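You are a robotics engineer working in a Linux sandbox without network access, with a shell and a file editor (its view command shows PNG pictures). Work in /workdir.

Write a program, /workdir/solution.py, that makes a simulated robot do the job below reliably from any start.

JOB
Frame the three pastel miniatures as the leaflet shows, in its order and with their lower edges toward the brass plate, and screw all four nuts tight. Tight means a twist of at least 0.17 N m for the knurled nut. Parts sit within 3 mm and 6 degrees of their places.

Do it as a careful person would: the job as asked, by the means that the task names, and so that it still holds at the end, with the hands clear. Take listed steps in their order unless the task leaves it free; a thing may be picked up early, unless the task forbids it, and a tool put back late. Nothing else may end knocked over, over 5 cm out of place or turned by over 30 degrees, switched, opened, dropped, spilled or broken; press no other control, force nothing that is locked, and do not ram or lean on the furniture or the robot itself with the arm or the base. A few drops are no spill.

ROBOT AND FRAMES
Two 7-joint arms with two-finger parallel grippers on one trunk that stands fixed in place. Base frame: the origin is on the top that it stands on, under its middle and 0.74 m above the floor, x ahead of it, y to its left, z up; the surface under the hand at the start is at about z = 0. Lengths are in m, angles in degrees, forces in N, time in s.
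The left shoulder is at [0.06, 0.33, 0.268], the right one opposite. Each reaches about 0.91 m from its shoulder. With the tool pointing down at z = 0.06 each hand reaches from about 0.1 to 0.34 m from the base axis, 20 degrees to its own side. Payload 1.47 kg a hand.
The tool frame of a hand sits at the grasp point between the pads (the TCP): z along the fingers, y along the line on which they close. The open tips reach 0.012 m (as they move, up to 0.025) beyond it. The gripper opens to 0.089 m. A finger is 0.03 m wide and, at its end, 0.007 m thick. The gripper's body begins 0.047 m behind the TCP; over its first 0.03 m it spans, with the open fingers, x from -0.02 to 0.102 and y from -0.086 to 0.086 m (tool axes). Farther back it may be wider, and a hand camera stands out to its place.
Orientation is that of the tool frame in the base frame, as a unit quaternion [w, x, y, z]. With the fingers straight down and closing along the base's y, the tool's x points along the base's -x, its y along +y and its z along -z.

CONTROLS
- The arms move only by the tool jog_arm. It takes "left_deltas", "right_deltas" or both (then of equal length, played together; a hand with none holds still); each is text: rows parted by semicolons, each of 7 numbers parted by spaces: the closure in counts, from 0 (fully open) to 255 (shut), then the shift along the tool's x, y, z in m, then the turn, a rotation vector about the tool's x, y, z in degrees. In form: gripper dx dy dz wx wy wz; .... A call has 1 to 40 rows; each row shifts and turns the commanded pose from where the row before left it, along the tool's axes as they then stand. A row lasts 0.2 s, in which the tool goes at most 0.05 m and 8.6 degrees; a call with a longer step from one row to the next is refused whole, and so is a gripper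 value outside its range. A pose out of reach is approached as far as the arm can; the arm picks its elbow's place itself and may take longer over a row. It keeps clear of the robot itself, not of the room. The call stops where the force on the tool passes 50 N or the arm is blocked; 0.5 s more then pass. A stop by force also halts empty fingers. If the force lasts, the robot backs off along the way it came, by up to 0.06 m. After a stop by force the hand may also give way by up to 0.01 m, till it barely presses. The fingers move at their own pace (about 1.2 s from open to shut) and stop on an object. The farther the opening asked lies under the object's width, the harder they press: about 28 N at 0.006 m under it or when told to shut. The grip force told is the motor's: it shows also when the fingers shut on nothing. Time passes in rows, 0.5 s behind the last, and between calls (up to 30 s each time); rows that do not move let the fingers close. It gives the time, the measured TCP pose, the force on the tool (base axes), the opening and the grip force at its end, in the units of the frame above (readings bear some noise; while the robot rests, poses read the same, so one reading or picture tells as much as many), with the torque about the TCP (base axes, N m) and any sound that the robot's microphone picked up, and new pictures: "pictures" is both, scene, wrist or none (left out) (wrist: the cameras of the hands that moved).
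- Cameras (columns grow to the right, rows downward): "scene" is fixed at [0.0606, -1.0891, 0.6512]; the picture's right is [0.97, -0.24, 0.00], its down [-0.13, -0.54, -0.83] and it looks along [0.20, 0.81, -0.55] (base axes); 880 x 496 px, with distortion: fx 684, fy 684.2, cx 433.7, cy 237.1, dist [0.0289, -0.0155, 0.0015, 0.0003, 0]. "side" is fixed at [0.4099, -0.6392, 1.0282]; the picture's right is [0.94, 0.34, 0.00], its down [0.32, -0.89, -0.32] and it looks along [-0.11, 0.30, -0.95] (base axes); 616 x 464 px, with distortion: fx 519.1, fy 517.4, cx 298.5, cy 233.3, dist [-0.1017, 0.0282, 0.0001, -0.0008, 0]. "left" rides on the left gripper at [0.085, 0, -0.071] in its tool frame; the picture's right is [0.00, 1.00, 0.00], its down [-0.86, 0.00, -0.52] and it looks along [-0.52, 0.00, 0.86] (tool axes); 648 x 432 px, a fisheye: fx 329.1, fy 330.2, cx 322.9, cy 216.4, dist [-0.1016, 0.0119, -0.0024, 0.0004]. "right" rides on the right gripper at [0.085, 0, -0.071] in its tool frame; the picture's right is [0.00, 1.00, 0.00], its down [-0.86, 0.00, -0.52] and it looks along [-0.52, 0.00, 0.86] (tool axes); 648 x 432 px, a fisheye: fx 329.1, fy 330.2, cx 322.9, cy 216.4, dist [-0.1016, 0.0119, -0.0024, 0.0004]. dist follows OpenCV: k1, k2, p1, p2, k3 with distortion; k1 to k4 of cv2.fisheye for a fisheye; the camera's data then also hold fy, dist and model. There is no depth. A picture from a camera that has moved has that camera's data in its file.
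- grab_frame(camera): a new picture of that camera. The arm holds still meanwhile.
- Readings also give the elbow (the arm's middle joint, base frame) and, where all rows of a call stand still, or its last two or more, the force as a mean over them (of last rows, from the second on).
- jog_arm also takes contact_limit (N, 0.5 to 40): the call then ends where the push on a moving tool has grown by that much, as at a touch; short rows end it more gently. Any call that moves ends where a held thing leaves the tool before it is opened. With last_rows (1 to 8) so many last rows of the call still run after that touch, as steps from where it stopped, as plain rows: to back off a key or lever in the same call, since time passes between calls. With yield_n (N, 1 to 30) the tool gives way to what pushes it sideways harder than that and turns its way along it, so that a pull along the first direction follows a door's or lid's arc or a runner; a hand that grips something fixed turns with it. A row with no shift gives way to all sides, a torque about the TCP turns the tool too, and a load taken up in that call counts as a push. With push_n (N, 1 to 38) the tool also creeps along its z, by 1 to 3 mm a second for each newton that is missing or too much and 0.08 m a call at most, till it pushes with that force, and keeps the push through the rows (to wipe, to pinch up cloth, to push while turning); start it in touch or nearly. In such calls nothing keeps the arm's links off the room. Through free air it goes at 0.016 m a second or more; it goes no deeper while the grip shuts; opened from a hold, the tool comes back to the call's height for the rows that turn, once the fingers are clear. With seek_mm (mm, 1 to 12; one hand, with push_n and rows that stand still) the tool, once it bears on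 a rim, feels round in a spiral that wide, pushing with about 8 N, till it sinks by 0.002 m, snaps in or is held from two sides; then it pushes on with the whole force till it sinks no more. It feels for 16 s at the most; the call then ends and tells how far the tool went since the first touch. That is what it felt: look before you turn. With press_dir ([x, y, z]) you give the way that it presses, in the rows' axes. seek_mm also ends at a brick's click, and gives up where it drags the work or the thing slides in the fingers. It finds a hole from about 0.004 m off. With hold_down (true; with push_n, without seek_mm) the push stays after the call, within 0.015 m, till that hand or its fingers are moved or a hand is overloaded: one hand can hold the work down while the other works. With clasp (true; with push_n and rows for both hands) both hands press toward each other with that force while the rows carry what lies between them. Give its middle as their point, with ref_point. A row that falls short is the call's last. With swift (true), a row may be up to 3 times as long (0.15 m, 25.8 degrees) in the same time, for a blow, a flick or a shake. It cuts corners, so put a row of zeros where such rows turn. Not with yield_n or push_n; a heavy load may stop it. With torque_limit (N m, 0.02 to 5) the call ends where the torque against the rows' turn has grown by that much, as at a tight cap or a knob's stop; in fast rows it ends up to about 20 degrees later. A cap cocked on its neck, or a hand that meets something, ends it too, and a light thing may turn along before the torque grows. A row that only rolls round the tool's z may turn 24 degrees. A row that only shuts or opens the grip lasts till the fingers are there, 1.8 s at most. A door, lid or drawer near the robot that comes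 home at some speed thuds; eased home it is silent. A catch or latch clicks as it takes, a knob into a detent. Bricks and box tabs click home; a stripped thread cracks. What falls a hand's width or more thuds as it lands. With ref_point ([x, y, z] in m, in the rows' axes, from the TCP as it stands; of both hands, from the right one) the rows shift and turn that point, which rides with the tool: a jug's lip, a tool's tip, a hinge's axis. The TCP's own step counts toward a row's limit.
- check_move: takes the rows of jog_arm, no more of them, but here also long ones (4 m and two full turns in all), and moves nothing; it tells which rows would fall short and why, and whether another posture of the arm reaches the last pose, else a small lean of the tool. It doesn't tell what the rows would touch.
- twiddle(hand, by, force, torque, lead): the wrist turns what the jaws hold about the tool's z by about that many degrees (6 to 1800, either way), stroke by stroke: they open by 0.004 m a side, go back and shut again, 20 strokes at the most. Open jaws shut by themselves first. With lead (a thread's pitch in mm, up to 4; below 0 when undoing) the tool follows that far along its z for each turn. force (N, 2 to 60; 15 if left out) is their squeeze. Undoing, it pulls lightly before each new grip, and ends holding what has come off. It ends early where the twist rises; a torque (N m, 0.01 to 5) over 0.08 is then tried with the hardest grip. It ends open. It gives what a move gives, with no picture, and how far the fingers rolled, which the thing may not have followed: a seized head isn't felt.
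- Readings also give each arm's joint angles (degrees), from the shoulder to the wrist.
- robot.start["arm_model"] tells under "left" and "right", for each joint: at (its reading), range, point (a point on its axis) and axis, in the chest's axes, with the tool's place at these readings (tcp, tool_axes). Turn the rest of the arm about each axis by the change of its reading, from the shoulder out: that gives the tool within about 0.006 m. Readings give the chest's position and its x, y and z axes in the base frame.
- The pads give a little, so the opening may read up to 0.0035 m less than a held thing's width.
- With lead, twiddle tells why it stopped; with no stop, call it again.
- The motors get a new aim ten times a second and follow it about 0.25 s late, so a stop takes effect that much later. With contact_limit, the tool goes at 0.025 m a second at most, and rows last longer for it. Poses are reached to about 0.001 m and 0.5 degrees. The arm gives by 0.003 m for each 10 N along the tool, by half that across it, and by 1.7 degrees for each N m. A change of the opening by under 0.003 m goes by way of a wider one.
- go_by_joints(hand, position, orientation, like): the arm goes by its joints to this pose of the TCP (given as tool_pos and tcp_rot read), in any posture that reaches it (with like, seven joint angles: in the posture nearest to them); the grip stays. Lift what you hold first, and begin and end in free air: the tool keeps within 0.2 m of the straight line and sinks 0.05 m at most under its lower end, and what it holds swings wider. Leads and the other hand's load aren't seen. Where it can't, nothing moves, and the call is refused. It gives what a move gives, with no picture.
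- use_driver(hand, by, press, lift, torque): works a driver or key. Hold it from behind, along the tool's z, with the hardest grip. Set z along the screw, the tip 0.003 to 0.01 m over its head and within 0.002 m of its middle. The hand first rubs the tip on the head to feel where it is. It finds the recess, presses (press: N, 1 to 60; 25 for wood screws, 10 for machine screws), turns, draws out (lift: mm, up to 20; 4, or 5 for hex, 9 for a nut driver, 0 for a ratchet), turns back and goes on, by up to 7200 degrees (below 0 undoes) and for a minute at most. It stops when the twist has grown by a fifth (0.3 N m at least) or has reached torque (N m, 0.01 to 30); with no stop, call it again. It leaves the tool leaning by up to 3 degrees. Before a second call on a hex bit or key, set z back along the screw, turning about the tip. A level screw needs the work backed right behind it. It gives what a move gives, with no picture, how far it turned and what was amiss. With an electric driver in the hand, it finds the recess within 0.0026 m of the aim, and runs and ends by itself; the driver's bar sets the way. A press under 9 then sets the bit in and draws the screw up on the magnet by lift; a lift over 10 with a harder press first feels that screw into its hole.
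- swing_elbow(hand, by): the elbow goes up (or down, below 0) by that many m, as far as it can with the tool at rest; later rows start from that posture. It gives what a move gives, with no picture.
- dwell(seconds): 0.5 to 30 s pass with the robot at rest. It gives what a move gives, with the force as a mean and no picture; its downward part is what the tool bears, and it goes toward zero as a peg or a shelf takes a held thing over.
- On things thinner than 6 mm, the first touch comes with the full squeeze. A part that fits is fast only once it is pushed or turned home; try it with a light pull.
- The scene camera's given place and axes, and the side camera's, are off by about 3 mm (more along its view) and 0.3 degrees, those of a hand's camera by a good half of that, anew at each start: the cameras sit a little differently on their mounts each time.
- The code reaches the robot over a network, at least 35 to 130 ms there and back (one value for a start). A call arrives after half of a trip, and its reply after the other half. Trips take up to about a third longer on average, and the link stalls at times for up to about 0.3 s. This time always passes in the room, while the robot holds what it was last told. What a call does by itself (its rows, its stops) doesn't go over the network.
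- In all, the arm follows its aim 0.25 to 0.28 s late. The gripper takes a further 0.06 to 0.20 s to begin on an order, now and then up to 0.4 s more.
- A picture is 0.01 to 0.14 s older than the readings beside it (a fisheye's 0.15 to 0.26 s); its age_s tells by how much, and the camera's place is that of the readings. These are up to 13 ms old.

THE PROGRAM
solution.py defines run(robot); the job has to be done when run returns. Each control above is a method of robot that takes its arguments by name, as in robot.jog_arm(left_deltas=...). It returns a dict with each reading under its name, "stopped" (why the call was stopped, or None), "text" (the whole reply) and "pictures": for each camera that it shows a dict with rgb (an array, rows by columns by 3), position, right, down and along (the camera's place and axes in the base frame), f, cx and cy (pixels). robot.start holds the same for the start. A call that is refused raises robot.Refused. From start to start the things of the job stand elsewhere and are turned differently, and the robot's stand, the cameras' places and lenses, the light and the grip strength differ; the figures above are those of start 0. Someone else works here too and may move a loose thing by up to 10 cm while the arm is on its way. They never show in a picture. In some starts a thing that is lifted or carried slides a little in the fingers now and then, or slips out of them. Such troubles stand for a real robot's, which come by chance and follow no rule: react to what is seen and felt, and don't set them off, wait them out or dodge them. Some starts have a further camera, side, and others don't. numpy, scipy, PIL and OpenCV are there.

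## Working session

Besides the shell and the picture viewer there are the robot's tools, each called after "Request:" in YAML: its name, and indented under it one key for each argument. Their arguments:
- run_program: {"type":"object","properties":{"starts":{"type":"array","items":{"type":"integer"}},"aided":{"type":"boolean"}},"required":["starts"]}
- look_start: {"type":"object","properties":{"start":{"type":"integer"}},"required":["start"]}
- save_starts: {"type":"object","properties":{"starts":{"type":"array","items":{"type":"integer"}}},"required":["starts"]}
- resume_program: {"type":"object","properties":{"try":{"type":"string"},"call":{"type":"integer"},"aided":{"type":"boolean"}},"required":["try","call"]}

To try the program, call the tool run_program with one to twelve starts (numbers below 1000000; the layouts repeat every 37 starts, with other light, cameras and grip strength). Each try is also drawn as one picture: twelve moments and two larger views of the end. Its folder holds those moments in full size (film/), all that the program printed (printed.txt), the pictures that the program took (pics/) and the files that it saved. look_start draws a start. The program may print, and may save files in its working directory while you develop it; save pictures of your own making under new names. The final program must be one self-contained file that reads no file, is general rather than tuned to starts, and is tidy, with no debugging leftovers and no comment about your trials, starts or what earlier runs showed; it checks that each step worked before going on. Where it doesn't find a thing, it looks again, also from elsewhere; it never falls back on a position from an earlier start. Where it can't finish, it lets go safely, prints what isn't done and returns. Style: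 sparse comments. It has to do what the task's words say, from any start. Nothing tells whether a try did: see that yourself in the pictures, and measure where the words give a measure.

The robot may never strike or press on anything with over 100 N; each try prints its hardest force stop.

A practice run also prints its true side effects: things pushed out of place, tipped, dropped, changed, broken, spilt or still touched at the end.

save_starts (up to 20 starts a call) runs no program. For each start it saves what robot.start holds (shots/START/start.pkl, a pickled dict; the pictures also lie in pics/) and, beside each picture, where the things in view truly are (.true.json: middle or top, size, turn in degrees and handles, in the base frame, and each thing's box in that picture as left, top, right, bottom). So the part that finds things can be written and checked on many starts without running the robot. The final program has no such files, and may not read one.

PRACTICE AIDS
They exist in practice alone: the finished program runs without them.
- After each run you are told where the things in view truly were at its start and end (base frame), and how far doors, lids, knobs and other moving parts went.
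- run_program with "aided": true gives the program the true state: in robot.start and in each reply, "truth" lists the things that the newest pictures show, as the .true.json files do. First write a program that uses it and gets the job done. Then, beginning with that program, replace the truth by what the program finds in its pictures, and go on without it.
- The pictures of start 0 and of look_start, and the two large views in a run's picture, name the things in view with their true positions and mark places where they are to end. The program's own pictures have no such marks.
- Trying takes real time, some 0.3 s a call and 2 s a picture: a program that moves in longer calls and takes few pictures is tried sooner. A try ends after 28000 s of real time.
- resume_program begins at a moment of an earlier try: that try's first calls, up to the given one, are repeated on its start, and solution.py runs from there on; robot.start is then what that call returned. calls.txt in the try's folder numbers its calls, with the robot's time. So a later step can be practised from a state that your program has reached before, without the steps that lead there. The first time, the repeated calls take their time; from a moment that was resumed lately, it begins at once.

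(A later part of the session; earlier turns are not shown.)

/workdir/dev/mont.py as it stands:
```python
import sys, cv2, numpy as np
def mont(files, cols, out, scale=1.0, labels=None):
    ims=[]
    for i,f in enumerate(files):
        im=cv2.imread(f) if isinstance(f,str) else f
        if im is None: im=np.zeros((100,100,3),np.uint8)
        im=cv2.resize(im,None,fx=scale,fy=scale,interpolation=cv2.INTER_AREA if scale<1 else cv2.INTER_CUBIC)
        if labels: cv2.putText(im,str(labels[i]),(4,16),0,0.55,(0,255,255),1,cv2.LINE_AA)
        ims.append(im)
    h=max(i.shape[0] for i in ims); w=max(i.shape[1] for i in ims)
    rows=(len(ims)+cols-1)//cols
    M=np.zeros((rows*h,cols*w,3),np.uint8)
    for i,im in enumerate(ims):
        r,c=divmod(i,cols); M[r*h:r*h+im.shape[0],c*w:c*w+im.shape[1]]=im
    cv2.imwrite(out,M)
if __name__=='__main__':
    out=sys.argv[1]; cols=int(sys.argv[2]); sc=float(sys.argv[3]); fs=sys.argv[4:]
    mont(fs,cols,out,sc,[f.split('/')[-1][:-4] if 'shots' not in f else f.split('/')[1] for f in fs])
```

```bash
cd /workdir && cat dev/p6_hand.py dev/p7_bench.py
```

```text
# ---------------------------------------------------------------- one arm and its hand

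class Hand:
    def __init__(self, robot, side, readings):
        self.robot, self.side, self.readings = robot, side, readings
        self.chain = Chain(robot.start["arm_model"][side],
                           pose(readings["chest position"], np.array(readings["chest axes"]).T))
        self.mount, self.aim, self.asked = MOUNT, self.pose, OPEN
        self.load = self.hold = self.waits = None
        self.parked = self.calibrated = False

    def read(self, name):
        return self.readings[f"{self.side}_{name}"]

    @property
    def pose(self):
        w, x, y, z = self.read("tcp_rot")
        return pose(self.read("tool_pos"), Rotation.from_quat([x, y, z, w]).as_matrix())

    @property
    def joints(self):
        return np.radians(self.read("joint angles"))

    @property
    def holds(self):
        return self.read("gripper_force") > 5 and self.read("opening") > self.asked + 0.0015

    def shape(self):
        """The hand and its load in the tool frame."""
        balls = hand_balls(self.read("opening"))
        return np.vstack([balls, placed(self.hold, part_balls(self.load.kind))]) if self.load else balls

    def balls(self):
        return np.vstack([self.chain.balls(self.joints)[1], placed(self.pose, self.shape())])

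    def call(self, control, **arguments):
        try:
            reply = getattr(self.robot, control)(**arguments)
        except self.robot.Refused as refusal:
            raise Trouble(f"{control} was refused: {refusal}")
        self.readings.update(reply)
        if self.load and not self.holds:
            name, self.load, self.aim = self.load.name, None, self.pose
            raise Trouble(f"the {name} slipped out of the fingers")
        return reply

    def arrive(self, goal, reply):
        distance, angle = gap(goal, self.pose)
        if reply["stopped"] or distance > 0.005 or angle > 3:
            self.aim = self.pose
            raise Trouble(reply["stopped"] or f"the {self.side} hand fell short")
        self.aim = goal

    def rows(self, start, goal, opening, step):
        distance, angle = gap(start, goal)
        n = int(max(1, np.ceil(distance / step), np.ceil(angle / min(8, 600 * step))))
        closure = int(np.clip(round((OPEN - opening) / 0.0003496), 0, 255))
        poses = [between(start, goal, i / n) for i in range(n + 1)]
        steps = [inv(a) @ b for a, b in zip(poses, poses[1:])]
        return [f"{closure} " + " ".join(f"{v:.6f}" for v in np.r_[s[:3, 3], np.degrees(rotvec(s[:3, :3]))])
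                for s in steps]

    def follow(self, path, step=0.02):
        """Goes through pairs of tool pose and opening."""
        rows, start, self.parked = [], self.aim, False
        for goal, opening in path:
            rows += self.rows(start, goal, opening, step)
            start, self.asked = goal, opening
        for i in range(0, len(rows), 40):
            reply = self.call("jog_arm", **{f"{self.side}_deltas": "; ".join(rows[i:i + 40])})
            if reply["stopped"]:
                break
        self.arrive(start, reply)

    def move(self, *poses, step=0.02):
        self.follow([(T, self.asked) for T in poses], step)

    def feel(self, goal, force, step=0.002):
        """Goes toward the goal until something pushes back; tells how far short of it that was."""
        way, self.parked = goal[:3, 3] - self.aim[:3, 3], False
        rows = self.rows(self.aim, goal, self.asked, max(step, np.linalg.norm(way) / 39))[:40]
        reply = self.call("jog_arm", contact_limit=force, **{f"{self.side}_deltas": "; ".join(rows)})
        if not reply["stopped"]:
            self.arrive(goal, reply)
            return 0.0
        short = float(np.clip((goal[:3, 3] - self.pose[:3, 3]) @ unit(way), 1e-6, np.linalg.norm(way)))
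        self.aim = between(goal, self.aim, short / np.linalg.norm(way))
        return short

    def open(self, opening, rows=1):
        if opening > self.asked:
            self.load = None
        self.follow([(self.aim, min(opening, OPEN))] * rows)

    def swing(self, q, goal):
        x, y, z, w = Rotation.from_matrix(goal[:3, :3]).as_quat().tolist()
        self.parked = False
        self.arrive(goal, self.call("go_by_joints", hand=self.side, position=goal[:3, 3].tolist(),
                                    orientation=[w, x, y, z], like=np.degrees(q).tolist()))

    def look(self):
        self.call("dwell", seconds=0.5)
        view = View(self.robot.grab_frame(camera=self.side)["pictures"][self.side], self.pose @ self.mount)
        view.tool = self.pose
        view.blank(placed(self.pose, hand_balls(self.read("opening"))))
        return view


class Space:
    """What one arm has to keep clear of, and how it gets about in between."""

    def __init__(self, hand, balls, boxes):
        self.chain, self.boxes = hand.chain, boxes
        self.balls = np.vstack([MAST, balls])
        self.foot = hand.chain.balls(hand.joints)[1][:7]

    def tool_room(self, T, shape):
        balls = placed(T, shape)
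        return min(room_to_boxes(balls, self.boxes), room_to_balls(balls, np.vstack([self.balls, self.foot])) - 0.01)

    def arm_room(self, q, shape, margin):
        T, links = self.chain.balls(q)
        hand = placed(T, shape)
        return min(room_to_boxes(links[7:], self.boxes) - 0.015, room_to_boxes(hand, self.boxes) - margin,
                   room_to_balls(np.vstack([links[9:], hand]), self.balls) - 0.012,
                   room_to_balls(np.vstack([links[22:], hand]), links[:13]) - 0.012)

    def postures(self, poses, shape, margin=0.01):
        """Joint angles for the first pose from which the others follow by small moves."""
        if self.tool_room(poses[0], shape) < margin:
            return
        for seed in self.chain.seeds(poses[0]):
            first = q = self.chain.solve(poses[0], seed)
            if q is None or self.arm_room(q, shape, margin) < 0:
                continue
            for T in poses[1:]:
                q, before = self.chain.solve(T, q), q
                if q is None or np.abs(q - before).max() > 0.8 or self.arm_room(q, shape, -1) < 0:
                    break
            else:
                yield first

    def reaches(self, poses, shape):
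        return next(self.postures(poses, shape), None) is not None

    def route(self, start, end, shape):
        """Joint angles to go through, each leg a straight and nearly level run of the joints."""
        slack = min(0, self.arm_room(start, shape, 0.008) - 0.002)

        def clear(a, b):
            n = int(np.abs(b - a).max() / 0.05) + 2
            return all(self.arm_room(a + (b - a) * s, shape, 0.008) >= slack
                       for s in sorted(np.arange(1, n) / n, key=lambda s: abs(s - 0.5)))

        def lifted(q, height):
            above = self.chain.solve(raised(self.chain.forward(q)[0], height), q)
            return q if above is None else above

        random = np.random.default_rng(0)
        ways = itertools.chain(
            [[]], ([lifted(start, h), lifted(end, h)] for h in (0.04, 0.1, 0.18)),
            ([lifted(start, 0.06), np.clip((start + end) / 2 + random.normal(0, 0.2 + 0.005 * i, 7), self.chain.low,
                                           self.chain.high), lifted(end, 0.06)] for i in range(120)))
        for way in ways:
            stops = [start, *way, end]
            if all(clear(a, b) for a, b in zip(stops, stops[1:])):
                return [q for a, b in zip(stops, stops[1:]) for q in self.legs(a, b)]
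        return None

    def legs(self, a, b):
        ends = [self.chain.forward(q)[0][:3, 3] for q in (a, b)]
        middle = self.chain.forward((a + b) / 2)[0][:3, 3]
        if (np.linalg.norm(middle - np.mean(ends, 0)) > 0.1 or middle[2] < min(ends[0][2], ends[1][2]) - 0.02):
            return self.legs(a, (a + b) / 2) + self.legs((a + b) / 2, b)
        return [b] if np.abs(b - a).max() > 1e-6 else []


# ---------------------------------------------------------------- the bench: what is where

class Part:
    def __init__(self, kind, name, T=None):
        self.kind, self.name, self.T = kind, name, T
        self.seat = None

    def box(self, margin=0.0):
        return box(self.T, np.add(SIZE[self.kind], [2 * margin, 2 * margin, 0]))


class Bench:
    GAZE = unit([-0.26, 0, 0.966])

    def __init__(self, robot):
        self.robot = robot
        readings = dict(robot.start)
        self.left, self.right = self.hands = [Hand(robot, side, readings) for side in ("left", "right")]
        self.frame = self.board = self.leaflet = None
        self.parts = []

    def other(self, hand):
        return self.right if hand is self.left else self.left

    def fixtures(self):
        """The table and, once the board is known, what stands round it: rests, leaflet, wall, peg rail, shelf."""
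        boxes = [block(np.eye(4), [-2, -2, -1], [2, 2, 0])]
        if self.board is not None:
            B, (x, y) = self.board, PANE_STAND
            boxes += [block(B, [*BOARD_MIDDLE - BOARD_HALF, -0.1], [*BOARD_MIDDLE + BOARD_HALF, BOARD_TOP]),
                      *(box(B @ pose([x, y + side, REST_TOP]), (0.07, 0.01, 0.03)) for side in (-0.072, 0.072)),
                      self.leaflet_box(),
                      block(B, [-2, 0.32, 0], [2, 1, 2]), block(B, [-0.53, 0.23, 0.38], [0.13, 1, 0.52]),
                      block(B, [-2, 0.07, 0.7], [2, 1, 2])]
        return boxes

    def leaflet_box(self):
        if self.leaflet is None:
            return block(self.board @ pose([0, 0.105, 0.006], LEAFLET_SLOPE), [-0.285, -0.007, -0.3], [0.285, 0.31, 0])
        return block(self.leaflet @ pose(R=LEAFLET_SLOPE), [-0.213, -0.007, -0.3], [0.213, 0.3, 0.003])

    def frame_boxes(self):
        if self.frame is None:
            return []
        return [box(self.frame, SIZE["frame"])] + [
            box(self.frame @ pose([*stud, STUD_TOP - MAT_TOP]), (0.006, 0.006, STUD_TOP - MAT_TOP)) for stud in STUDS]

    def part_boxes(self, but=None):
        return [p.box(0 if p.seat is not None else 0.002) for p in self.parts if p.T is not None and p is not but]

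    def off_board(self, points):
        """How far each point lies outside the board's two pairs of edges."""
        return np.abs(apply(inv(self.board), points)[..., :2] - BOARD_MIDDLE) - BOARD_HALF

    def resting(self, kind, middle, yaw, slack=0.005):
        """The poses a part can have with its middle over this point: flat, or propped on an edge of the board."""
        w, l, t = SIZE[kind]
        R, off = rot(Z, yaw), self.off_board(middle)
        sides = np.sign(apply(inv(self.board), middle)[:2] - BOARD_MIDDLE)
        poses = [pose([*middle[:2], BOARD_TOP + t], R)] if off.max() < slack else []
        free = False
        for axis in (0, 1):
            out = sides[axis] * self.board[:3, axis]
            extent = w / 2 if kind == "nut" else (abs(out @ R[:, 0]) * w + abs(out @ R[:, 1]) * l) / 2
            free |= off[axis] > extent - slack
            if -slack < off[axis] < extent + slack and off[1 - axis] < extent:
                d = np.clip(off[axis] - (0.004 if kind == "nut" else 0.001), 0.001, extent)
                lean = np.arcsin(BOARD_TOP / (d + extent))
                tilted = rot(np.cross(Z, out), np.degrees(lean)) @ R
                height = BOARD_TOP - d * np.tan(lean) + t / 2 * np.cos(lean)
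                poses.append(pose([*middle[:2], height] + tilted[:, 2] * t / 2, tilted))
        return poses + ([pose([*middle[:2], t], R)] if free or not poses else [])

    def space(self, hand, but=None, alone=False):
        """What the hand must avoid; alone supposes the other arm has been parked."""
        other = self.other(hand)
        balls = other.chain.balls(self.parking(other)[0][1])[1] if alone else other.balls()
        return Space(hand, balls, self.fixtures() + self.frame_boxes() + self.part_boxes(but))

    def go(self, hand, *poses):
        """Takes the hand to the first pose, in a posture that also serves the others."""
        space, shape = self.space(hand), hand.shape()
        trouble = Trouble(f"the {hand.side} hand has no way there")
        for q in itertools.islice(space.postures(poses, shape), 4):
            route = space.route(hand.joints, q, shape)
            if route is None:
                continue
            load = hand.load
            try:
                for stop in route[:-1]:
                    hand.swing(stop, hand.chain.forward(stop)[0])
                return hand.swing(q, poses[0])
            except Trouble as failure:
                trouble = failure
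                if hand.load is not load:
                    break
        raise trouble

    def parking(self, hand):
        """Tool poses and joint angles at which the hand can wait, those farthest from the frame first."""
        if hand.waits is None:
            space, middle = Space(hand, MAST, self.fixtures()), apply(self.board, [0.05, -0.1, 0])
            spots = [pose(hand.chain.shoulder * [1, 1, 0] + rot(Z, a) @ [0.36, 0, 0.28], downward(a))
                     for a in range(-120, 121, 10)]
            hand.waits = [(T, q) for T in sorted(spots, key=lambda T: -np.linalg.norm(T[:3, 3] - middle))
                          if abs(apply(inv(self.board), T[:3, 3])[0]) < 0.85
                          for q in itertools.islice(space.postures([T], hand_balls(OPEN), 0.08), 1)
                          if space.tool_room(T, hand_balls(OPEN)) > 0.08]
        return hand.waits

    def park(self, hand):
        if not hand.parked:
            if not any(self.can_go(hand, T) for T, _ in self.parking(hand)):
                raise Trouble(f"the {hand.side} hand has no place to wait")
            hand.parked = True

    def can_go(self, hand, *poses):
        load = hand.load
        try:
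            self.go(hand, *poses)
        except Trouble:
            if hand.load is not load:
                raise
            return False
        return True

    def look(self, hand):
        view = hand.look()
        view.blank(np.vstack([MAST, self.other(hand).balls(), hand.balls()[:26]]))
        return view

    def gazes(self, hand, target, distance, yaws, leans=(0, 12, -12, 25, -25)):
        """Tool poses from which the camera has the target in the free half of its picture."""
        outward = (target - hand.chain.shoulder) * [1, 1, 0]
        for lean, yaw in itertools.product(leans, yaws):
            R = rot(np.cross(outward, Z), lean) @ downward(yaw)
            yield pose(target - R @ (hand.mount[:3, 3] + distance * self.GAZE), R)

    def look_at(self, hand, target, distance, yaws=None):
        if yaws is None:
            now, outward = heading(hand.aim[:3, 0]), heading(target - hand.chain.shoulder)
            yaws = sorted(outward + np.arange(-135, 136, 45), key=lambda yaw: abs(wrapped(yaw - now)))
        for T in self.gazes(hand, target, distance, yaws):
            if self.space(hand).tool_room(T, hand.shape()) > 0.025 and self.can_go(hand, T):
                return self.look(hand)
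        return None

    def by_reach(self, point):
        return sorted(self.hands, key=lambda hand: abs(np.linalg.norm((point - hand.chain.shoulder)[:2]) - 0.42))

    def find_frame(self):
        start = self.robot.start["pictures"]
        views = [View(start[name]) for name in sorted(start, key=lambda name: name not in ("left", "right"))]
        for view in views:
            view.blank(np.vstack([hand.balls() for hand in self.hands]))
        for view in views:
            likeness, T = spot_frame(view)
            if likeness > 0.6:
                T, support = fit_frame([view], T, radii=(6, 3))
                if support > 0.8:
                    self.frame, self.board = T, level(T, 0)
                    return
        raise Trouble("the frame is not in sight")

    def calibrate(self, hand):
        self.park(self.other(hand))
        outward, views = heading(self.frame[:3, 3] - hand.chain.shoulder), []
        for turn, x, distance in ((-140, 0.05, 0.19), (-70, -0.05, 0.24), (0, 0, 0.17), (70, 0.05, 0.24),
                                  (140, -0.05, 0.19)):
            yaws = outward + turn * np.array([1, 0.8, 0.6])
            views.append(self.look_at(hand, apply(self.frame, [x, 0, 0]), distance, yaws))
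        views = [view for view in views if view]
        frame, mount, support = fit_mount(views, self.frame, hand.mount)
        if len(views) < 3 or support < 0.75:
            raise Trouble("the frame could not be measured")
        self.frame, hand.mount, hand.calibrated = frame, mount, True
        return views

    def measure_leaflet(self, views):
        tries = [fit(views, self.board @ pose([x, 0.12, 0.006]), leaflet_outline, whiter_inside,
                     [0.01, 0.01, 0, 0, 0, 2], (16, 8, 4), faint=0.06) for x in np.linspace(-0.06, 0.06, 7)]
        T, support = max(tries, key=lambda t: t[1])
        if support > 0.75:
            self.leaflet = T
        return T, support
```

```bash
cd /workdir && cat dev/p8_handle.py dev/dbg.py dev/aid.py dev/e7.py dev/lib.py
```

```text
# ---------------------------------------------------------------- picking up and putting down

class Grip:
    """A way to hold a part: the tool's pose in the part's frame and the width between the pads."""

    def __init__(self, kind, yaw, pitch, slide, height, corner):
        w, l, t = SIZE[kind]
        lengthwise = kind == "miniature" and yaw % 180 == 0
        self.width, self.pitch = l if lengthwise else w, pitch
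        R = downward(yaw) @ rot(Y, pitch)
        tips = rot(Z, yaw) @ X * slide * (w if lengthwise else l) + (height - t) * Z
        tips += corner * np.sign(R[2, 0]) * R[:, 0] + (0.005 if abs(pitch) > 60 else 0) * R[:, 2]
        self.T = pose(tips - reach(self.width) * R[:, 2], R)
        self.cost = abs(pitch) / 15 + 6 * abs(slide) + 120 * height + 20 * corner + 0.8 * lengthwise
        # A steeply held nut is let go leaning, and settles by itself.
        self.lean = turned_about(-t / 2 * Z, R[:, 1], -np.sign(pitch) * np.clip(abs(pitch) - 45, 0, 35))


def all_grips(kind):
    yaws = {"miniature": (90, 270, 0, 180), "bar": (90, 270), "nut": range(0, 360, 15)}[kind]
    slides = (0,) if kind == "nut" else (0, 0.15, -0.15, 0.3, -0.3)
    ways = [way for way in itertools.product(yaws, range(-45, 46, 15), slides, (0.004, 0.0065), (0, 0.01))
            if way[1] or not way[4]]
    if kind == "nut":
        ways += itertools.product(yaws, (60, -60, 75, -75, 90, -90), slides, (0.007, 0.011), (0,))
    return sorted((Grip(kind, *way) for way in ways), key=lambda grip: grip.cost)


GRIPS = {kind: all_grips(kind) for kind in ("miniature", "bar", "nut")}


def backed(T, distance):
    return T @ pose([0, 0, -distance])


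def loaded_shape(kind, width, hold):
    return np.vstack([hand_balls(width), placed(hold, part_balls(kind))])


class Pick:
    def __init__(self, hand, grip, opening, grasp, exits):
        self.hand, self.grip, self.opening, self.grasp, self.exits = hand, grip, opening, grasp, exits
        self.hover = raised(backed(grasp, 0.05), 0.03)


class Handler(Bench):
    CARRY, DROP = 0.08, 0.011

    def approach(self, part, hand, grip, space):
        """How the hand can come in for this grip and get the part out again, if there is room."""
        grasp = part.T @ grip.T
        if space.tool_room(grasp, hand_balls(grip.width)) < 0.001:
            return None
        for opening in np.minimum(grip.width + np.array([0.022, 0.013, 0.008]), OPEN):
            shape = hand_balls(opening)
            if all(space.tool_room(backed(grasp, back), shape) > 0.001 for back in (0, 0.012, 0.025, 0.05)):
                break
        else:
            return None
        laden = loaded_shape(part.kind, grip.width, inv(grip.T))
        for aside in (0, 0.012, -0.012, 0.022, -0.022):
            out = raised(shifted(grasp, aside * self.board[:3, 0]), 0.005)
            if all(space.tool_room(raised(out, up), laden) > 0.002 for up in (0.004, 0.012, 0.02, 0.03, 0.045)):
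                top = raised(out, self.CARRY + SIZE[part.kind][2] - part.T[2, 3])
                pick = Pick(hand, grip, opening, grasp, [raised(grasp, 0.005), out, top] if aside else [top])
                return pick if space.reaches([pick.hover, grasp, top], shape) else None
        return None

    def delivery(self, part, hold, width, goals, space, drop=0.0):
        """The first goal, raised by drop at most, at which a hand that holds the part so has room to let go."""
        laden = loaded_shape(part.kind, width, hold)
        shape = loaded_shape(part.kind, width + 0.005, hold) if drop else hand_balls(width + 0.005)
        for goal in goals:
            for height in np.arange(0, drop + 1e-4, 0.0015):
                T = raised(goal, height) @ inv(hold)
                if space.tool_room(T, shape) > 0.0005:
                    if space.reaches([self.above(part, goal) @ inv(hold), T], laden):
                        return raised(goal, height)
                    break
        return None

    def above(self, part, goal):
        return raised(goal, self.CARRY + SIZE[part.kind][2] - goal[2, 3])

    def free_spots(self, part, hand):
        """Flat, open places within easy reach of this hand and of the one that works at the frame."""
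        w, l, t = SIZE[part.kind]
        radius, main = np.hypot(w, l) / 2, self.by_reach(self.frame[:3, 3])[0]
        boxes = self.fixtures()[2:] + self.frame_boxes() + self.part_boxes(part)
        points = sheet(self.board @ pose([0.1, -0.16, 0]), 0.42, 0.22, 0.02).reshape(-1, 3)
        off = self.off_board(points).max(1)
        points[:, 2] = np.where(off < 0, BOARD_TOP, 0) + t
        spans = [np.linalg.norm((points - h.chain.shoulder)[:, :2], axis=1) for h in (main, hand)]
        good = (np.abs(off) > radius + 0.006) & (spans[0] > 0.27) & (spans[0] < 0.66) & (spans[1] > 0.25)
        spots = []
        for point, span in zip(points[good], np.abs(np.array(spans) - 0.44).max(0)[good]):
            ball = np.array([[*point, radius]])
            room = min(room_to_boxes(ball, boxes), room_to_balls(ball, MAST) - 0.06)
            if room > 0.008:
                spots.append((span - 4 * min(room, 0.035), point))
        return [pose(point, rot(Z, yaw)) for _, point in sorted(spots, key=lambda s: s[0])[:40:4]
                for yaw in range(0, 360, 45)]

    def picks(self, part, seats):
        """Ways to pick the part up, with whether it can go straight to a seat or must be laid down first."""
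        main = self.by_reach(self.frame[:3, 3])[0]
        spaces = {hand: self.space(hand, part, alone=True) for hand in self.hands}
        if part.kind != "nut" or tilt_of(part.T) < 5:
            for grip in GRIPS[part.kind]:
                if grip.cost > 3 or (part.kind == "nut" and grip.pitch):
                    continue
                pick = self.approach(part, main, grip, spaces[main])
                if pick and self.delivery(part, inv(grip.T), grip.width, seats, spaces[main]) is not None:
                    yield pick, True
        spots = {hand: self.free_spots(part, hand) for hand in self.hands}
        for grip, hand in itertools.product(GRIPS[part.kind], self.by_reach(part.T[:3, 3])):
            pick = self.approach(part, hand, grip, spaces[hand])
            if pick and self.delivery(part, inv(grip.T), grip.width, [T @ grip.lean for T in spots[hand]],
                                      spaces[hand], self.DROP) is not None:
                yield pick, False

    def seats(self, part):
        """Where the part may go, as the frame now lies; turned copies where its symmetry allows."""
        t = SIZE[part.kind][2]
        if part.kind == "miniature":
            places = [pose([WINDOW_X[ORDER.index(part.name)], WINDOW_Y, t - WINDOW_DEPTH])]
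        elif part.kind == "bar":
            places = [pose([x, 0, t], rot(Z, yaw)) for x in (STUDS[0, 0], STUDS[1, 0]) for yaw in (0, 180)]
        else:
            places = [pose([*stud, t + STUD_TOP - MAT_TOP], rot(Z, yaw)) for stud in STUDS for yaw in range(0, 360, 45)]
        taken = [p.seat[:2, 3] for p in self.parts if p.kind == part.kind and p.seat is not None and p is not part]
        return [self.frame @ T for T in places if all(np.linalg.norm(T[:2, 3] - at) > 0.02 for at in taken)]

    def reach_for(self, part):
        """Brings a hand over the part; tells how it will take it, and whether it can then go straight to a seat."""
        for pick, direct in itertools.islice(self.picks(part, self.seats(part)), 12):
            self.park(self.other(pick.hand))
            pick.hand.open(pick.opening)
            if self.can_go(pick.hand, pick.hover, pick.grasp):
                return pick, direct
        raise Trouble(f"no hand can get at the {part.name}")

    def sidestep(self, hand):
        space, shape = self.space(hand), hand.shape()
        for side in (0.05, -0.05, 0.025, -0.025):
            T = raised(hand.aim @ pose([0, side, 0]), 0.01)
            q = hand.chain.solve(T, hand.joints)
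            if q is not None and space.arm_room(q, shape, 0.012) > 0:
                return hand.move(T, step=0.04)

    def take(self, part):
        for _ in range(3):
            pick, direct = self.reach_for(part)
            hand, expected = pick.hand, part.T
            views = [self.look(hand)]
            self.sidestep(hand)
            views.append(self.look(hand))
            self.locate(part, views)
            distance, angle = gap(expected, part.T)
            pick = self.approach(part, hand, pick.grip, self.space(hand, part))
            if not pick or distance > 0.03 or angle > 12:
                continue
            hand.move(pick.hover, backed(pick.grasp, 0.05), backed(pick.grasp, 0.028), step=0.03)
            expected = part.T
            self.locate(part, [self.look(hand)], views)
            distance, angle = gap(expected, part.T)
            if distance < 0.003 and angle < 6:
                break
            hand.move(pick.hover, step=0.03)
        else:
            raise Trouble(f"the {part.name} does not stay where it was seen")
        hand.follow([(backed(part.T @ pick.grip.T, 0.026), pick.opening)])
        if hand.feel(part.T @ pick.grip.T, 4) > 0.002:
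            raise Trouble(f"the fingers met something on their way to the {part.name}")
        hand.open(pick.grip.width - 0.01, rows=3)
        if not hand.holds or abs(hand.read("opening") - pick.grip.width + 0.001) > 0.003:
            raise Trouble(f"the fingers did not close on the {part.name}")
        hand.load, hand.hold = part, inv(hand.aim) @ part.T
        part.last, part.T, part.seat = part.T, None, None
        hand.move(raised(hand.aim, 0.004), *pick.exits, step=0.012)
        return hand, pick.grip, direct

    def let_go(self, hand, by):
        part, T = hand.load, hand.pose @ hand.hold
        hand.open(hand.read("opening") + by, rows=2)
        part.T = T
        hand.move(backed(hand.aim, 0.02), raised(backed(hand.aim, 0.03), 0.055), step=0.02)

    def lay_down(self, hand, grip):
        part = hand.load
        spots = [T @ grip.lean for T in self.free_spots(part, hand)]
        goal = self.delivery(part, hand.hold, grip.width, spots, self.space(hand), self.DROP)
        if goal is None:
            raise Trouble(f"there is no place to lay the {part.name} down")
        self.go(hand, self.above(part, goal) @ inv(hand.hold), goal @ inv(hand.hold))
        self.gauge(hand, self.look(hand))
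        T = goal @ inv(hand.hold)
        hand.move(raised(T, 0.012), step=0.025)
        hand.feel(raised(T, -0.002), 3)
        self.let_go(hand, 0.012)
        middle = apply(part.T, [0, 0, -SIZE[part.kind][2] / 2])
        part.T = self.resting(part.kind, middle, heading(part.T[:3, 0]))[0]

    def line_up(self, hand, grip, entry):
        """Brings the held part to just above where it enters its seat; gives the seat in the frame's axes."""
        part = hand.load
        goal = self.delivery(part, hand.hold, grip.width, self.seats(part), self.space(hand))
        if goal is None:
            raise Trouble(f"the {part.name} cannot reach its seat")
        seat = inv(self.frame) @ goal
        self.go(hand, self.above(part, goal) @ inv(hand.hold), goal @ inv(hand.hold))
        for height in (0.012, 0.004):
            view = self.look(hand)
            self.gauge(hand, view)
            self.check_frame([view])
            hand.move(raised(self.frame @ seat, entry + height) @ inv(hand.hold), step=0.015)
        return seat

    def check_frame(self, views):
        hiders = [p.box(0.001) for p in self.parts if p.seat is not None and p.kind != "pane"]
        hiders += [box(raised(h.pose @ h.hold, 0.001), np.add(SIZE[h.load.kind], 0.002)) for h in self.hands
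                   if h.load and h.load.kind != "pane"]
        T, support = fit_frame(views, self.frame, hiders + self.frame_boxes()[1:], (6, 3, 3))
        if support < 0.6:
            raise Trouble("the frame is not where it was")
        self.frame = T
        for part in self.parts:
            if part.seat is not None:
                part.T = T @ part.seat
        return support

    def insert(self, hand, grip):
        part = hand.load
        entry = WINDOW_DEPTH if part.kind == "miniature" else STUD_TOP - MAT_TOP
        seat = self.line_up(hand, grip, entry)
        short = hand.feel(raised(self.frame @ seat, -0.003) @ inv(hand.hold), 5)
        self.let_go(hand, 0.007 if part.kind == "miniature" else 0.005)
        part.seat = seat
        return short


# ================================================================ development harness (not in the final file)
import pickle as _pk, time as _time, sys as _sys, traceback as _tb, builtins as _b
np.set_printoptions(precision=4, suppress=True, linewidth=220)
_log = open('log.txt', 'w'); _LOG = []; _TRUTH = {}; _T0 = _time.time(); _BENCH = []
def say(*a):
    _log.write(' '.join(str(x) for x in a) + '\n'); _log.flush()
def print(*a):
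    say('PRINT', *a); _b.print(*a)
def _where(n=4):
    return '<'.join(f.name for f in _tb.extract_stack()[::-1][2:2+n] if not f.name.startswith('_'))
_call0 = Hand.call
def _call(self, control, **kw):
    try:
        r = _call0(self, control, **kw)
    except Trouble as e:
        say('   !!', self.side[0], control, str(e)[:200], _where(), 'o', self.read('opening'), self.pose[:3, 3]); raise
    if control != 'dwell':
        extra = {k: v for k, v in r.items() if not k.startswith(('left_', 'right_', 'chest', 'text', 'time', 'truth', 'pictures', 'stopped'))}
        st = r['stopped'] or ''
        say('   ', self.side[0], control[:3], '%.0f' % r['time'], self.pose[:3, 3], 'o%.4f' % self.read('opening'), 'F', self.read('ft_force'),
            np.round(np.degrees(self.joints)).astype(int) if control[:2] == 'go' else '', 'TOUCH' if 'changed by as much' in st else st[:150], extra or '', _where())
    return r
Hand.call = _call
_look0 = Hand.look
def _look(self):
    got = {}
    robot = self.robot
    class Tap:
        Refused = robot.Refused
        def __getattr__(s, n): return getattr(robot, n)
        def grab_frame(s, **kw):
            got['r'] = robot.grab_frame(**kw); return got['r']
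    self.robot = Tap()
    try: v = _look0(self)
    finally: self.robot = robot
    p = dict(got['r']['pictures'][self.side]); p['rgb'] = cv2.imencode('.png', np.ascontiguousarray(p['rgb']))[1]
    tr = got['r'].get('truth'); tr = tr.get('things') if isinstance(tr, dict) else tr
    if tr: _TRUTH['now'] = tr
    b = _BENCH[0] if _BENCH else None
    v.n = len(_LOG)
    rec = dict(n=len(_LOG), tag=_where(6), side=self.side, T=self.pose, mount=self.mount, opening=self.read('opening'), pic=p, truth=tr, time=self.readings['time'],
               load=self.load and self.load.name, hold=self.hold, frame=b and b.frame, board=b and b.board,
               parts=b and [(q.kind, q.name, q.T, q.seat is not None) for q in b.parts],
               robot=b and np.vstack([MAST, b.other(self).balls(), self.balls()[:26]]))
    _LOG.append(rec['n'])
    with open('log.pkl', 'ab') as f: _pk.dump(rec, f)
    say('    view', rec['n'], self.side[0], rec['tag'])
    return v
Hand.look = _look
_init0 = Bench.__init__
def _init(self, robot):
    _init0(self, robot); _BENCH[:] = [self]
Bench.__init__ = _init
def truth_pose(b,t):
    n=t['name'].split()[0]; name={'spacer':'bar','knurled':'nut'}.get(n,n); kind=kind_of(name); c=np.array(t['centre']); h=SIZE[kind][2]
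    if t['tilt']>80:
        R=rot(Z,t['yaw'])@rot(X,90); R=R if R[:,2]@b.board[:3,1]<0 else R@rot(X,180)
        return name,pose(c+R[:,2]*h/2,R)
    H=b.resting(kind,c,t['yaw'])
    return name,min(H,key=lambda T:abs(tilt_of(T)-t['tilt'])+1000*abs((T[:3,3]-T[:3,2]*h/2)[2]-c[2]))
def truth_parts(b):
    return [truth_pose(b,t) for t in _TRUTH['now'] if t['name'].split()[0] in ORDER+('spacer','knurled')]
def _locate(self,part,views,earlier=()):
    c=[T for n,T in truth_parts(self) if n==part.name]
    if not c: raise Trouble('gone')
    T=min(c,key=lambda T:gap(T,part.T)[0])
    if part.kind=='nut' and tilt_of(T)<5: T=pose(T[:3,3],rot(Z,heading(part.T[:3,0])))
    if part.kind=='bar' and gap(T,part.T)[1]>90: T=T@pose(R=rot(Z,180))
    part.T=T
Handler.locate=_locate
Handler.gauge=lambda self,hand,view: None
def run(robot):
    b = Handler(robot); b.find_frame()
    b.parts.append(Part('pane','pane',b.board@pose([*PANE_STAND,0.042],rot(Z,90))))
    hands = b.by_reach(b.frame[:3,3])[::-1]
    spots = [apply(b.board,[x,y,0]) for x,y in ((-0.28,-0.12),(0,-0.22),(0.27,-0.26),(0.3,-0.02))]
    seen=[]
    for h in hands:
        V=b.calibrate(h); b.board=level(b.frame,0)
        if b.leaflet is None: T,su=b.measure_leaflet(V); say('leaflet',apply(inv(b.board),T[:3,3]),su)
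        for p in spots:
            if b.by_reach(p)[0] is h:
                b.look_at(h,p,0.33)
                for n,T in truth_parts(b):
                    if all(gap(T,q.T)[0]>0.01 for q in b.parts): b.parts.append(Part(kind_of(n),n,T))
    say(len(b.parts),'parts')
    for kind in ('miniature','bar','nut'):
        for p in [p for p in b.parts if p.kind==kind]:
            for attempt in range(2):
                try:
                    say('PART',p.name,p.T[:3,3],'tilt %.0f'%tilt_of(p.T))
                    hand,grip,direct=b.take(p); say('took',hand.side,grip.pitch,'%.1f'%grip.cost,direct)
                    if direct and kind!='nut':
                        say('inserted, short',b.insert(hand,grip)); b.look(hand); break
                    if direct: b.line_up(hand,grip,0.0); hand.move(raised(hand.aim,0.03))
                    b.lay_down(hand,grip); b.look(hand)
                    if kind=='nut': break
                except Trouble as e:
                    say('TROUBLE',e)
                    for h in b.hands:
                        if not h.parked: h.open(h.read('opening')+0.01); h.move(raised(h.aim,0.06))
                    if p.T is None: p.T=p.last
    say('done', _time.time()-_T0)
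import pickle,sys,os,glob,time,json
sys.path.insert(0,'/workdir/dev')
from mont import mont
exec(''.join(open(f).read() for f in sorted(glob.glob('/workdir/dev/p[0-9]_*.py'))))
np.set_printoptions(precision=3,suppress=True,linewidth=200)
def records(run):
    out=[]
    with open(glob.glob(f'/workdir/runs/{run}/log.pkl')[0],'rb') as f:
        while True:
            try: out.append(pickle.load(f))
            except EOFError: return out
def mkview(r,mount=None):
    p=dict(r['pic']); p['rgb']=cv2.imdecode(p['rgb'],1)
    v=View(p,r['T']@(r['mount'] if mount is None else mount)); v.tool=r['T']; v.n=r['n']
    v.blank(placed(r['T'],hand_balls(r['opening'])))
    if r.get('robot') is not None: v.blank(r['robot'])
    return v
def bgr(im): return np.clip(im,0,255).astype(np.uint8)[...,::-1].copy()
def show(run,idx,cols=3,scale=1,out='/workdir/v/a.png',mask=False):
    R=records(run); ims=[]
    for i in idx:
        v=mkview(R[i]); im=v.rgb.copy()
        if mask: im[v.usable==0]+=(60,0,0)
        ims.append(bgr(im))
    mont(ims,cols,out,scale,list(idx))
```

```bash
cd /workdir && cat dev/old/xlib2.py dev/old/xlib3.py dev/old/e5.py dev/t_pane.py dev/t_plan.py; ls runs; cat runs/009_start4/log.txt | cut -c1-260 | sed -n 1,200p | grep -n -i "!!\|TROUBLE\|PART" | head -30
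```

```text
import sys
_log=open('log.txt','w')
def print(*a,**k):
    s=' '.join(str(x) for x in a)
    s=re.sub(r'stopped in row (\d+) \(\w+ hand\): the force on the tool changed by as much as was asked; the commanded pose now lies on the row.s line, as far along as the tool got',r'TOUCH\1',s)
    _log.write(s+'\n'); _log.flush()
def settle(h,T,**kw):
    return h.move(T,still=2)
def counts(w): return int(np.clip(round((OPEN-w)/0.0003496),0,255))
def path(h,keys,**kw):
    rows=[]; T0=h.aim
    for T,w in keys:
        h.grip=counts(w); rows+=h.rows(T,T0=T0); T0=T
    for i in range(0,len(rows),40):
        r=h.rep('path',h.r.jog_arm(**{h.side+'_deltas':';'.join(rows[i:i+40])},**kw),T if i+40>=len(rows) else None)
        if r['stopped']: break
    return r
def spatula(P,phi,dip,w,d,e=0.0):
    f=1 if phi>=0 else -1
    z=np.array([np.sin(np.radians(phi)),np.cos(np.radians(phi)),0]); y=-Z*f; x=np.cross(y,z)
    R=rot(np.cross(Z,z),dip)@np.c_[x,y,z]
    return P@pose([e-f*0.015/np.cos(np.radians(phi)),-0.06,-0.004],R)@pose([0.015,-f*w/2,d-reach(w)])
def blend(keys,n):
    keys=np.array(keys,float)
    return np.vstack([np.linspace(a,b,m+1)[1:] for a,b,m in zip(keys,keys[1:],n)])
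def grasp_put(h,kind,Tp,Tt,tag,across=0):
    w,l,t=SIZE[kind]; lift={'miniature':0.0045,'bar':0.003,'nut':0.004}[kind]
    best=None
    for a in (90,-90):
        G=pose([0,0,-t+lift+reach(w)],downward(a)); q1=h.natural(shifted(Tp@G,[0,0,0.05])); q2=h.natural(shifted(Tt@G,[0,0,0.05]))
        if q1 is None or q2 is None: continue
        c=max(abs(q1[6]),abs(q2[6]))+abs(q1[2])+abs(q2[2])
        if best is None or c<best[0]: best=c,G
    G=best[1]
    h.go(shifted(Tp@G,[0,0,0.12])); h.open(min(w+0.024,OPEN)); h.move(shifted(Tp@G,[0,0,0.05]),still=2); h.shot('pre '+tag)
    h.move(shifted(Tp@G,[0,0,0.015])); settle(h,Tp@G,step=0.01); h.setgrip(counts(w-0.01),3); h.shot('held '+tag)
    Gc=G.copy(); 
    h.by([0,0,0.1]); h.go(shifted(Tt@G,[0,0,0.12]))
    up={'miniature':0.015,'bar':0.036,'nut':0.018}[kind]
    settle(h,shifted(Tt@G,[0,0,up])); h.shot('over '+tag)
    return G
def clear(h,q,F):
    c=C[h]; b=c.balls(q); T=c.forward(q)[0]; hb=placed(T,hand_balls(0.004)); o=C['left' if h=='right' else 'right']
    ob=np.vstack([MAST,capsule(o.shoulder*[1,1,0],o.shoulder,0.06,7),[[*o.shoulder,0.11]]])
    mov=np.vstack([b[14:],hb]); loc=apply(inv(F),mov[:,:3])
    leaf=np.where(np.abs(loc[:,0])<0.28+mov[:,3],(0.11+0.72*(mov[:,2])-loc[:,1])*0.81,1)-mov[:,3]
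    return min(room_to_balls(mov,ob),room_to_balls(np.vstack([b[22:],hb]),b[:13]),(b[9:,2]-b[9:,3]).min()-0.01,leaf.min(),(0.31-loc[:,1]-mov[:,3]).min())
rng=np.random.default_rng(0)
def sols(h,T,F,n=10):
    c=C[h]; out=[]
    for j5 in (-110,-60,0,60,110):
      for j7 in (-90,90):
        w=T[:3,3]-0.25*T[:3,2]-c.shoulder
        seed=np.radians([c.mirror*heading(w),10,0,130,j5,40,j7]); q=c.solve(T,seed,rounds=30)
        if q is not None: out.append((clear(h,q,F),q))
    return sorted(out,key=lambda t:-t[0])

def lookT(target,yaw,dist,lean=0):
    R=downward(yaw)@rot(Y,lean)
    cam=np.array([0.085,0,-0.071]); d=unit([-0.26,0,0.966])
    return pose(np.array(target)-R@(cam+d*dist),R)
def pane_keys(phi):
    D=0.016+0.015*abs(np.tan(np.radians(phi)))
    def on_rests(P,t): return P@turned_about([0,0.035,-0.004],X,-t)
    def on_bars(P,t): return P@turned_about([0,0.06,-0.004],X,-t)
    take=blend([(0,26,0.056,D),(5,17,0.056,D),(15,0,0.056,D),(15,0,0.012,D)],[3,6,11])
    down=blend([(13,0,0.004,D),(13,6,0.016,D),(12,14,0.036,D-0.004),(8,20,0.052,0.016),(0,27,0.052,0.009)],[3,5,4,10])
    return D,on_rests,on_bars,take,down
def run(robot):
    global C
    L,R,st=setup(robot); h=L; C={'left':L.chain,'right':R.chain}
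    F=pose([0.428,0.154,MAT_TOP],rot(Z,-90))
    Tt=F@pose([STUD_X,0,0.013])
    h.go(pose([0.45,-0.1,0.2],downward(0)))
    G=grasp_put(h,'bar',pose([0.463,-0.139,0.023],rot(Z,-173)),Tt,'bar')
    h.by([0,0,-0.040],step=0.002,contact_limit=8); print('   miss z',(h.T@inv(G)-Tt)[:3,3]*1000)
    h.open(0.024); h.by([0,0,0.08],still=2); r=h.shot('done bar'); print(tru(r,'bar'),tru(r,'back'))
    h.go(pose([0.4,0.45,0.25],downward(0)))
    phi=35; D,on_rests,on_bars,take,down=pane_keys(phi)
    P=pose([0.373,0.425,0.042],rot(Z,180))
    T0=spatula(P,phi,26,0.056,-0.012)
    c,q=sols('left',shifted(T0,[0,0,0.1]),F)[0]; print(c,np.degrees(q))
    h.open(0.056); h.go(shifted(T0,[0,0,0.1]),q)
    h.move(shifted(T0,[0,0,-0.003]),step=0.02)
    h.move(shifted(spatula(P,phi,26,0.056,D),[0,0,-0.003]),step=0.005,contact_limit=6); h.shot('in','scene')
    path(h,[(spatula(on_rests(P,t),phi,dp,w,d),w) for t,dp,w,d in take]); r=h.shot('lifted','scene'); print(tru(r,'pane'))
    G=spatula(np.eye(4),phi,0,0.004,D)
    path(h,[(on_rests(P,15)@G,0.0)]*4)
    h.by([0,0,0.08],step=0.02,still=2); r=h.shot('held','scene'); print(tru(r,'pane')); h.shot('held')
    Pt=F@pose([0,0,0.017]); T1=shifted(on_bars(Pt,12)@G,[0,0,0.08])
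    c,q=sols('left',T1,F)[0]; print(c,np.degrees(q))
    h.go(T1,q); r=h.shot('carried','scene'); print(tru(r,'pane'))
    h.move(shifted(on_bars(Pt,8)@G,[0,0,0.018]),step=0.02,still=2)
    for x,yaw,dist in ((0.1,90,0.16),(0.0,90,0.25),(0.0,30,0.25),(-0.08,90,0.16)):
        R.go(lookT(apply(F,[x,0.03,0.025]),yaw,dist)); R.by([0,0,0],still=1); r=R.shot('pane over'); print(tru(r,'pane'), (h.T@inv(G))[:3,3])
    savelog(st)
for f in ('p1_geom','p0_const','p2_kin'): exec(open(f'dev/{f}.py').read())
import pickle,time
np.set_printoptions(precision=3,suppress=True,linewidth=160)
d=pickle.load(open('shots/0/start.pkl','rb'))
chest=pose(d['chest position'],np.array(d['chest axes']).T)
C={h:Chain(d['arm_model'][h],chest) for h in ('left','right')}
LAY={'A':(0.428,-0.25,-90),'A2':(0.428,-0.2,-90),'A3':(0.428,-0.3,-90),'A4':(0.328,-0.25,-90),'B':(0.428,0.15,-90),'B2':(0.428,0.25,-90),'C':(0.55,-0.228,-45)}
def grip(phi,e,flip,g=0.016):
    z=np.array([np.sin(np.radians(phi)),np.cos(np.radians(phi)),0]); y=-Z*flip; x=np.cross(y,z)
    return pose(np.array([e,-0.06,-0.002])+z*(g-0.0246),np.c_[x,y,z])
def clear(h,q,F):
    c=C[h]; b=c.balls(q); T=c.forward(q)[0]; hb=placed(T,hand_balls(0.004)); o=C['left' if h=='right' else 'right']
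    ob=np.vstack([MAST,capsule(o.shoulder*[1,1,0],o.shoulder,0.06,7),[[*o.shoulder,0.11]]])
    mov=np.vstack([b[14:],hb]); loc=apply(inv(F),mov[:,:3])
    leaf=np.where(np.abs(loc[:,0])<0.28+mov[:,3],(0.11+0.72*(mov[:,2])-loc[:,1])*0.81,1)-mov[:,3]
    return min(room_to_balls(mov,ob),room_to_balls(np.vstack([b[22:],hb]),b[:13]),(b[9:,2]-b[9:,3]).min()-0.01,leaf.min(),(0.31-loc[:,1]-mov[:,3]).min())
rng=np.random.default_rng(0)
def sols(h,T,F,n=10):
    c=C[h]; out=[]
    for j5 in (-110,-60,0,60,110):
      for j7 in (-90,90):
        w=T[:3,3]-0.25*T[:3,2]-c.shoulder
        seed=np.radians([c.mirror*heading(w),10,0,130,j5,40,j7]); q=c.solve(T,seed,rounds=30)
        if q is not None: out.append((clear(h,q,F),q))
    return sorted(out,key=lambda t:-t[0])
if __name__=='__main__':
 for name,(x,y,a) in LAY.items():
  F=pose([x,y,MAT_TOP],rot(Z,a)); P=F@pose([-0.275,-0.055,0.02],rot(Z,-90))
  pick=P@turned_about([0,0.035,-0.004],X,-14); put=F@pose([0,0,0.017])@turned_about([0,0.06,-0.004],X,-14)
  for h in ('left','right'):
    row=[]
    for phi in (-50,-35,-20,0,20,35,50):
      best=-1
      for flip in ((1,-1) if abs(phi)<=20 else (np.sign(phi),)):
        G=grip(phi,0,flip); a_=sols(h,pick@G,F)
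        b_=sols(h,put@G,F) if a_ else []
        if a_ and b_: best=max(best,min(a_[0][0],b_[0][0]))
      row.append(round(best*1000))
    print(name,h,row,flush=True)
exec(open('/workdir/dev/lib.py').read())
TR=pickle.load(open('/workdir/dev/truth.pkl','rb'))
class Rb:
    Refused=Exception
def truth_pose(b,t):
    n=t['name'].split()[0]; name={'spacer':'bar','knurled':'nut'}.get(n,n); kind=kind_of(name); c=np.array(t['centre']); h=SIZE[kind][2]
    if t['tilt']>80:
        R=rot(Z,t['yaw'])@rot(X,90); R=R if R[:,2]@b.board[:3,1]<0 else R@rot(X,180); return name,pose(c+R[:,2]*h/2,R)
    H=b.resting(kind,c,t['yaw'])
    return name,min(H,key=lambda T:abs(tilt_of(T)-t['tilt'])+1000*abs((T[:3,3]-T[:3,2]*h/2)[2]-c[2]))
def bench(s,cls=None):
    r=Rb(); r.start=pickle.load(open(f'/workdir/shots/{s}/start.pkl','rb')); b=(cls or Handler)(r)
    t=[t for t in TR[s] if 'back' in t['name']][0]; b.frame=pose([*t['centre'][:2],MAT_TOP],rot(Z,t['yaw'])); b.board=level(b.frame,0)
    t=[t for t in TR[s] if t['name']=='leaflet'][0]; b.leaflet=pose([*t['centre'][:2],0],rot(Z,t['yaw']))@pose([0,-0.0955,0.006])
    b.parts.append(Part('pane','pane',b.board@pose([*PANE_STAND,0.042],rot(Z,90))))
    for t in TR[s]:
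        if t['name'].split()[0] in ORDER+('spacer','knurled'):
            name,T=truth_pose(b,t); b.parts.append(Part(kind_of(name),name,T)); b.parts[-1].t=t
    return b
if __name__=='__main__':
  for s in [int(a) for a in sys.argv[1:]] or range(37):
    b=bench(s); o=[]; t0=time.time()
    for kind in ('miniature','bar','nut'):
        if kind=='nut': b.parts[0].T=b.frame@pose([0,0,0.017]); b.parts[0].seat=pose([0,0,0.017])
        for p in [p for p in b.parts if p.kind==kind]:
            dt=abs(tilt_of(p.T)-p.t['tilt']); dz=(p.T[:3,3]-p.T[:3,2]*SIZE[kind][2]/2)[2]-p.t['centre'][2]
            if dt>3 or abs(dz)>0.0015: o.append('[rest %s %.0f/%d %.1f]'%(p.name,tilt_of(p.T),p.t['tilt'],dz*1000))
            seats=b.seats(p); r=next(b.picks(p,seats),None)
            if r is None: o.append(p.name+':NONE')
            elif not r[1] or r[0].grip.cost>0.5 or len(r[0].exits)>1: o.append('%s:%s%s%.1f%s'%(p.name[:3],r[0].hand.side[0],'' if r[1] else 'S',r[0].grip.cost,'x' if len(r[0].exits)>1 else ''))
            p.T=seats[0]; p.seat=inv(b.frame)@p.T
    print(s,'%.1fs'%(time.time()-t0),[round(heading(b.parking(h)[0][0][:3,0])) for h in b.hands],' '.join(o),flush=True)
003_start0
004_start0
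005_start0
006_start32
007_start32
008_start11
008_start27
009_start11
009_start27
009_start4
40:10 parts
41:PART sunset [ 0.209 -0.291  0.021] tilt 0
55:   !! r go_by_joints go_by_joints was refused: it found no way there; nothing moved swing<go<line_up<insert o 0.054 [ 0.2092 -0.2914  0.1112]
56:   !! r go_by_joints go_by_joints was refused: it found no way there; nothing moved swing<go<line_up<insert o 0.054 [ 0.2092 -0.2914  0.1112]
57:   !! r go_by_joints go_by_joints was refused: it found no way there; nothing moved swing<go<line_up<insert o 0.054 [ 0.2092 -0.2914  0.1112]
58:   !! r go_by_joints go_by_joints was refused: it found no way there; nothing moved swing<go<line_up<insert o 0.054 [ 0.2092 -0.2914  0.1112]
59:TROUBLE go_by_joints was refused: it found no way there; nothing moved
62:PART sunset [ 0.209 -0.291  0.021] tilt 0
75:   !! r go_by_joints go_by_joints was refused: it found no way there; nothing moved swing<go<line_up<insert o 0.0539 [ 0.2077 -0.2911  0.111 ]
76:   !! r go_by_joints go_by_joints was refused: it found no way there; nothing moved swing<go<line_up<insert o 0.0539 [ 0.2077 -0.2911  0.111 ]
77:   !! r go_by_joints go_by_joints was refused: it found no way there; nothing moved swing<go<line_up<insert o 0.0539 [ 0.2077 -0.2911  0.111 ]
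78:   !! r go_by_joints go_by_joints was refused: it found no way there; nothing moved swing<go<line_up<insert o 0.0539 [ 0.2077 -0.2911  0.111 ]
79:TROUBLE go_by_joints was refused: it found no way there; nothing moved
82:PART birch [ 0.047 -0.488  0.011] tilt 0
96:   !! r go_by_joints go_by_joints was refused: it found no way there; nothing moved swing<go<line_up<insert o 0.054 [ 0.1822 -0.6423  0.1649]
97:   !! r go_by_joints go_by_joints was refused: it found no way there; nothing moved swing<go<line_up<insert o 0.054 [ 0.1822 -0.6423  0.1649]
98:   !! r go_by_joints go_by_joints was refused: it found no way there; nothing moved swing<go<line_up<insert o 0.054 [ 0.1822 -0.6423  0.1649]
99:   !! r go_by_joints go_by_joints was refused: it found no way there; nothing moved swing<go<line_up<insert o 0.054 [ 0.1822 -0.6423  0.1649]
100:TROUBLE go_by_joints was refused: it found no way there; nothing moved
103:PART birch [ 0.047 -0.488  0.011] tilt 0
109:TROUBLE no hand can get at the birch
112:PART moonlight [ 0.201 -0.195  0.021] tilt 0
126:   !! r go_by_joints go_by_joints was refused: it found no way there; nothing moved swing<go<line_up<insert o 0.0538 [ 0.2015 -0.1947  0.1137]
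127:   !! r go_by_joints go_by_joints was refused: it found no way there; nothing moved swing<go<line_up<insert o 0.0538 [ 0.2015 -0.1947  0.1137]
128:   !! r go_by_joints go_by_joints was refused: it found no way there; nothing moved swing<go<line_up<insert o 0.0538 [ 0.2015 -0.1947  0.1137]
129:   !! r go_by_joints go_by_joints was refused: it found no way there; nothing moved swing<go<line_up<insert o 0.0538 [ 0.2015 -0.1947  0.1137]
130:TROUBLE go_by_joints was refused: it found no way there; nothing moved
133:PART moonlight [ 0.201 -0.195  0.021] tilt 0
146:   !! r go_by_joints go_by_joints was refused: it found no way there; nothing moved swing<go<line_up<insert o 0.0539 [ 0.2017 -0.1944  0.1131]
147:   !! r go_by_joints go_by_joints was refused: it found no way there; nothing moved swing<go<line_up<insert o 0.0539 [ 0.2017 -0.1944  0.1131]
```

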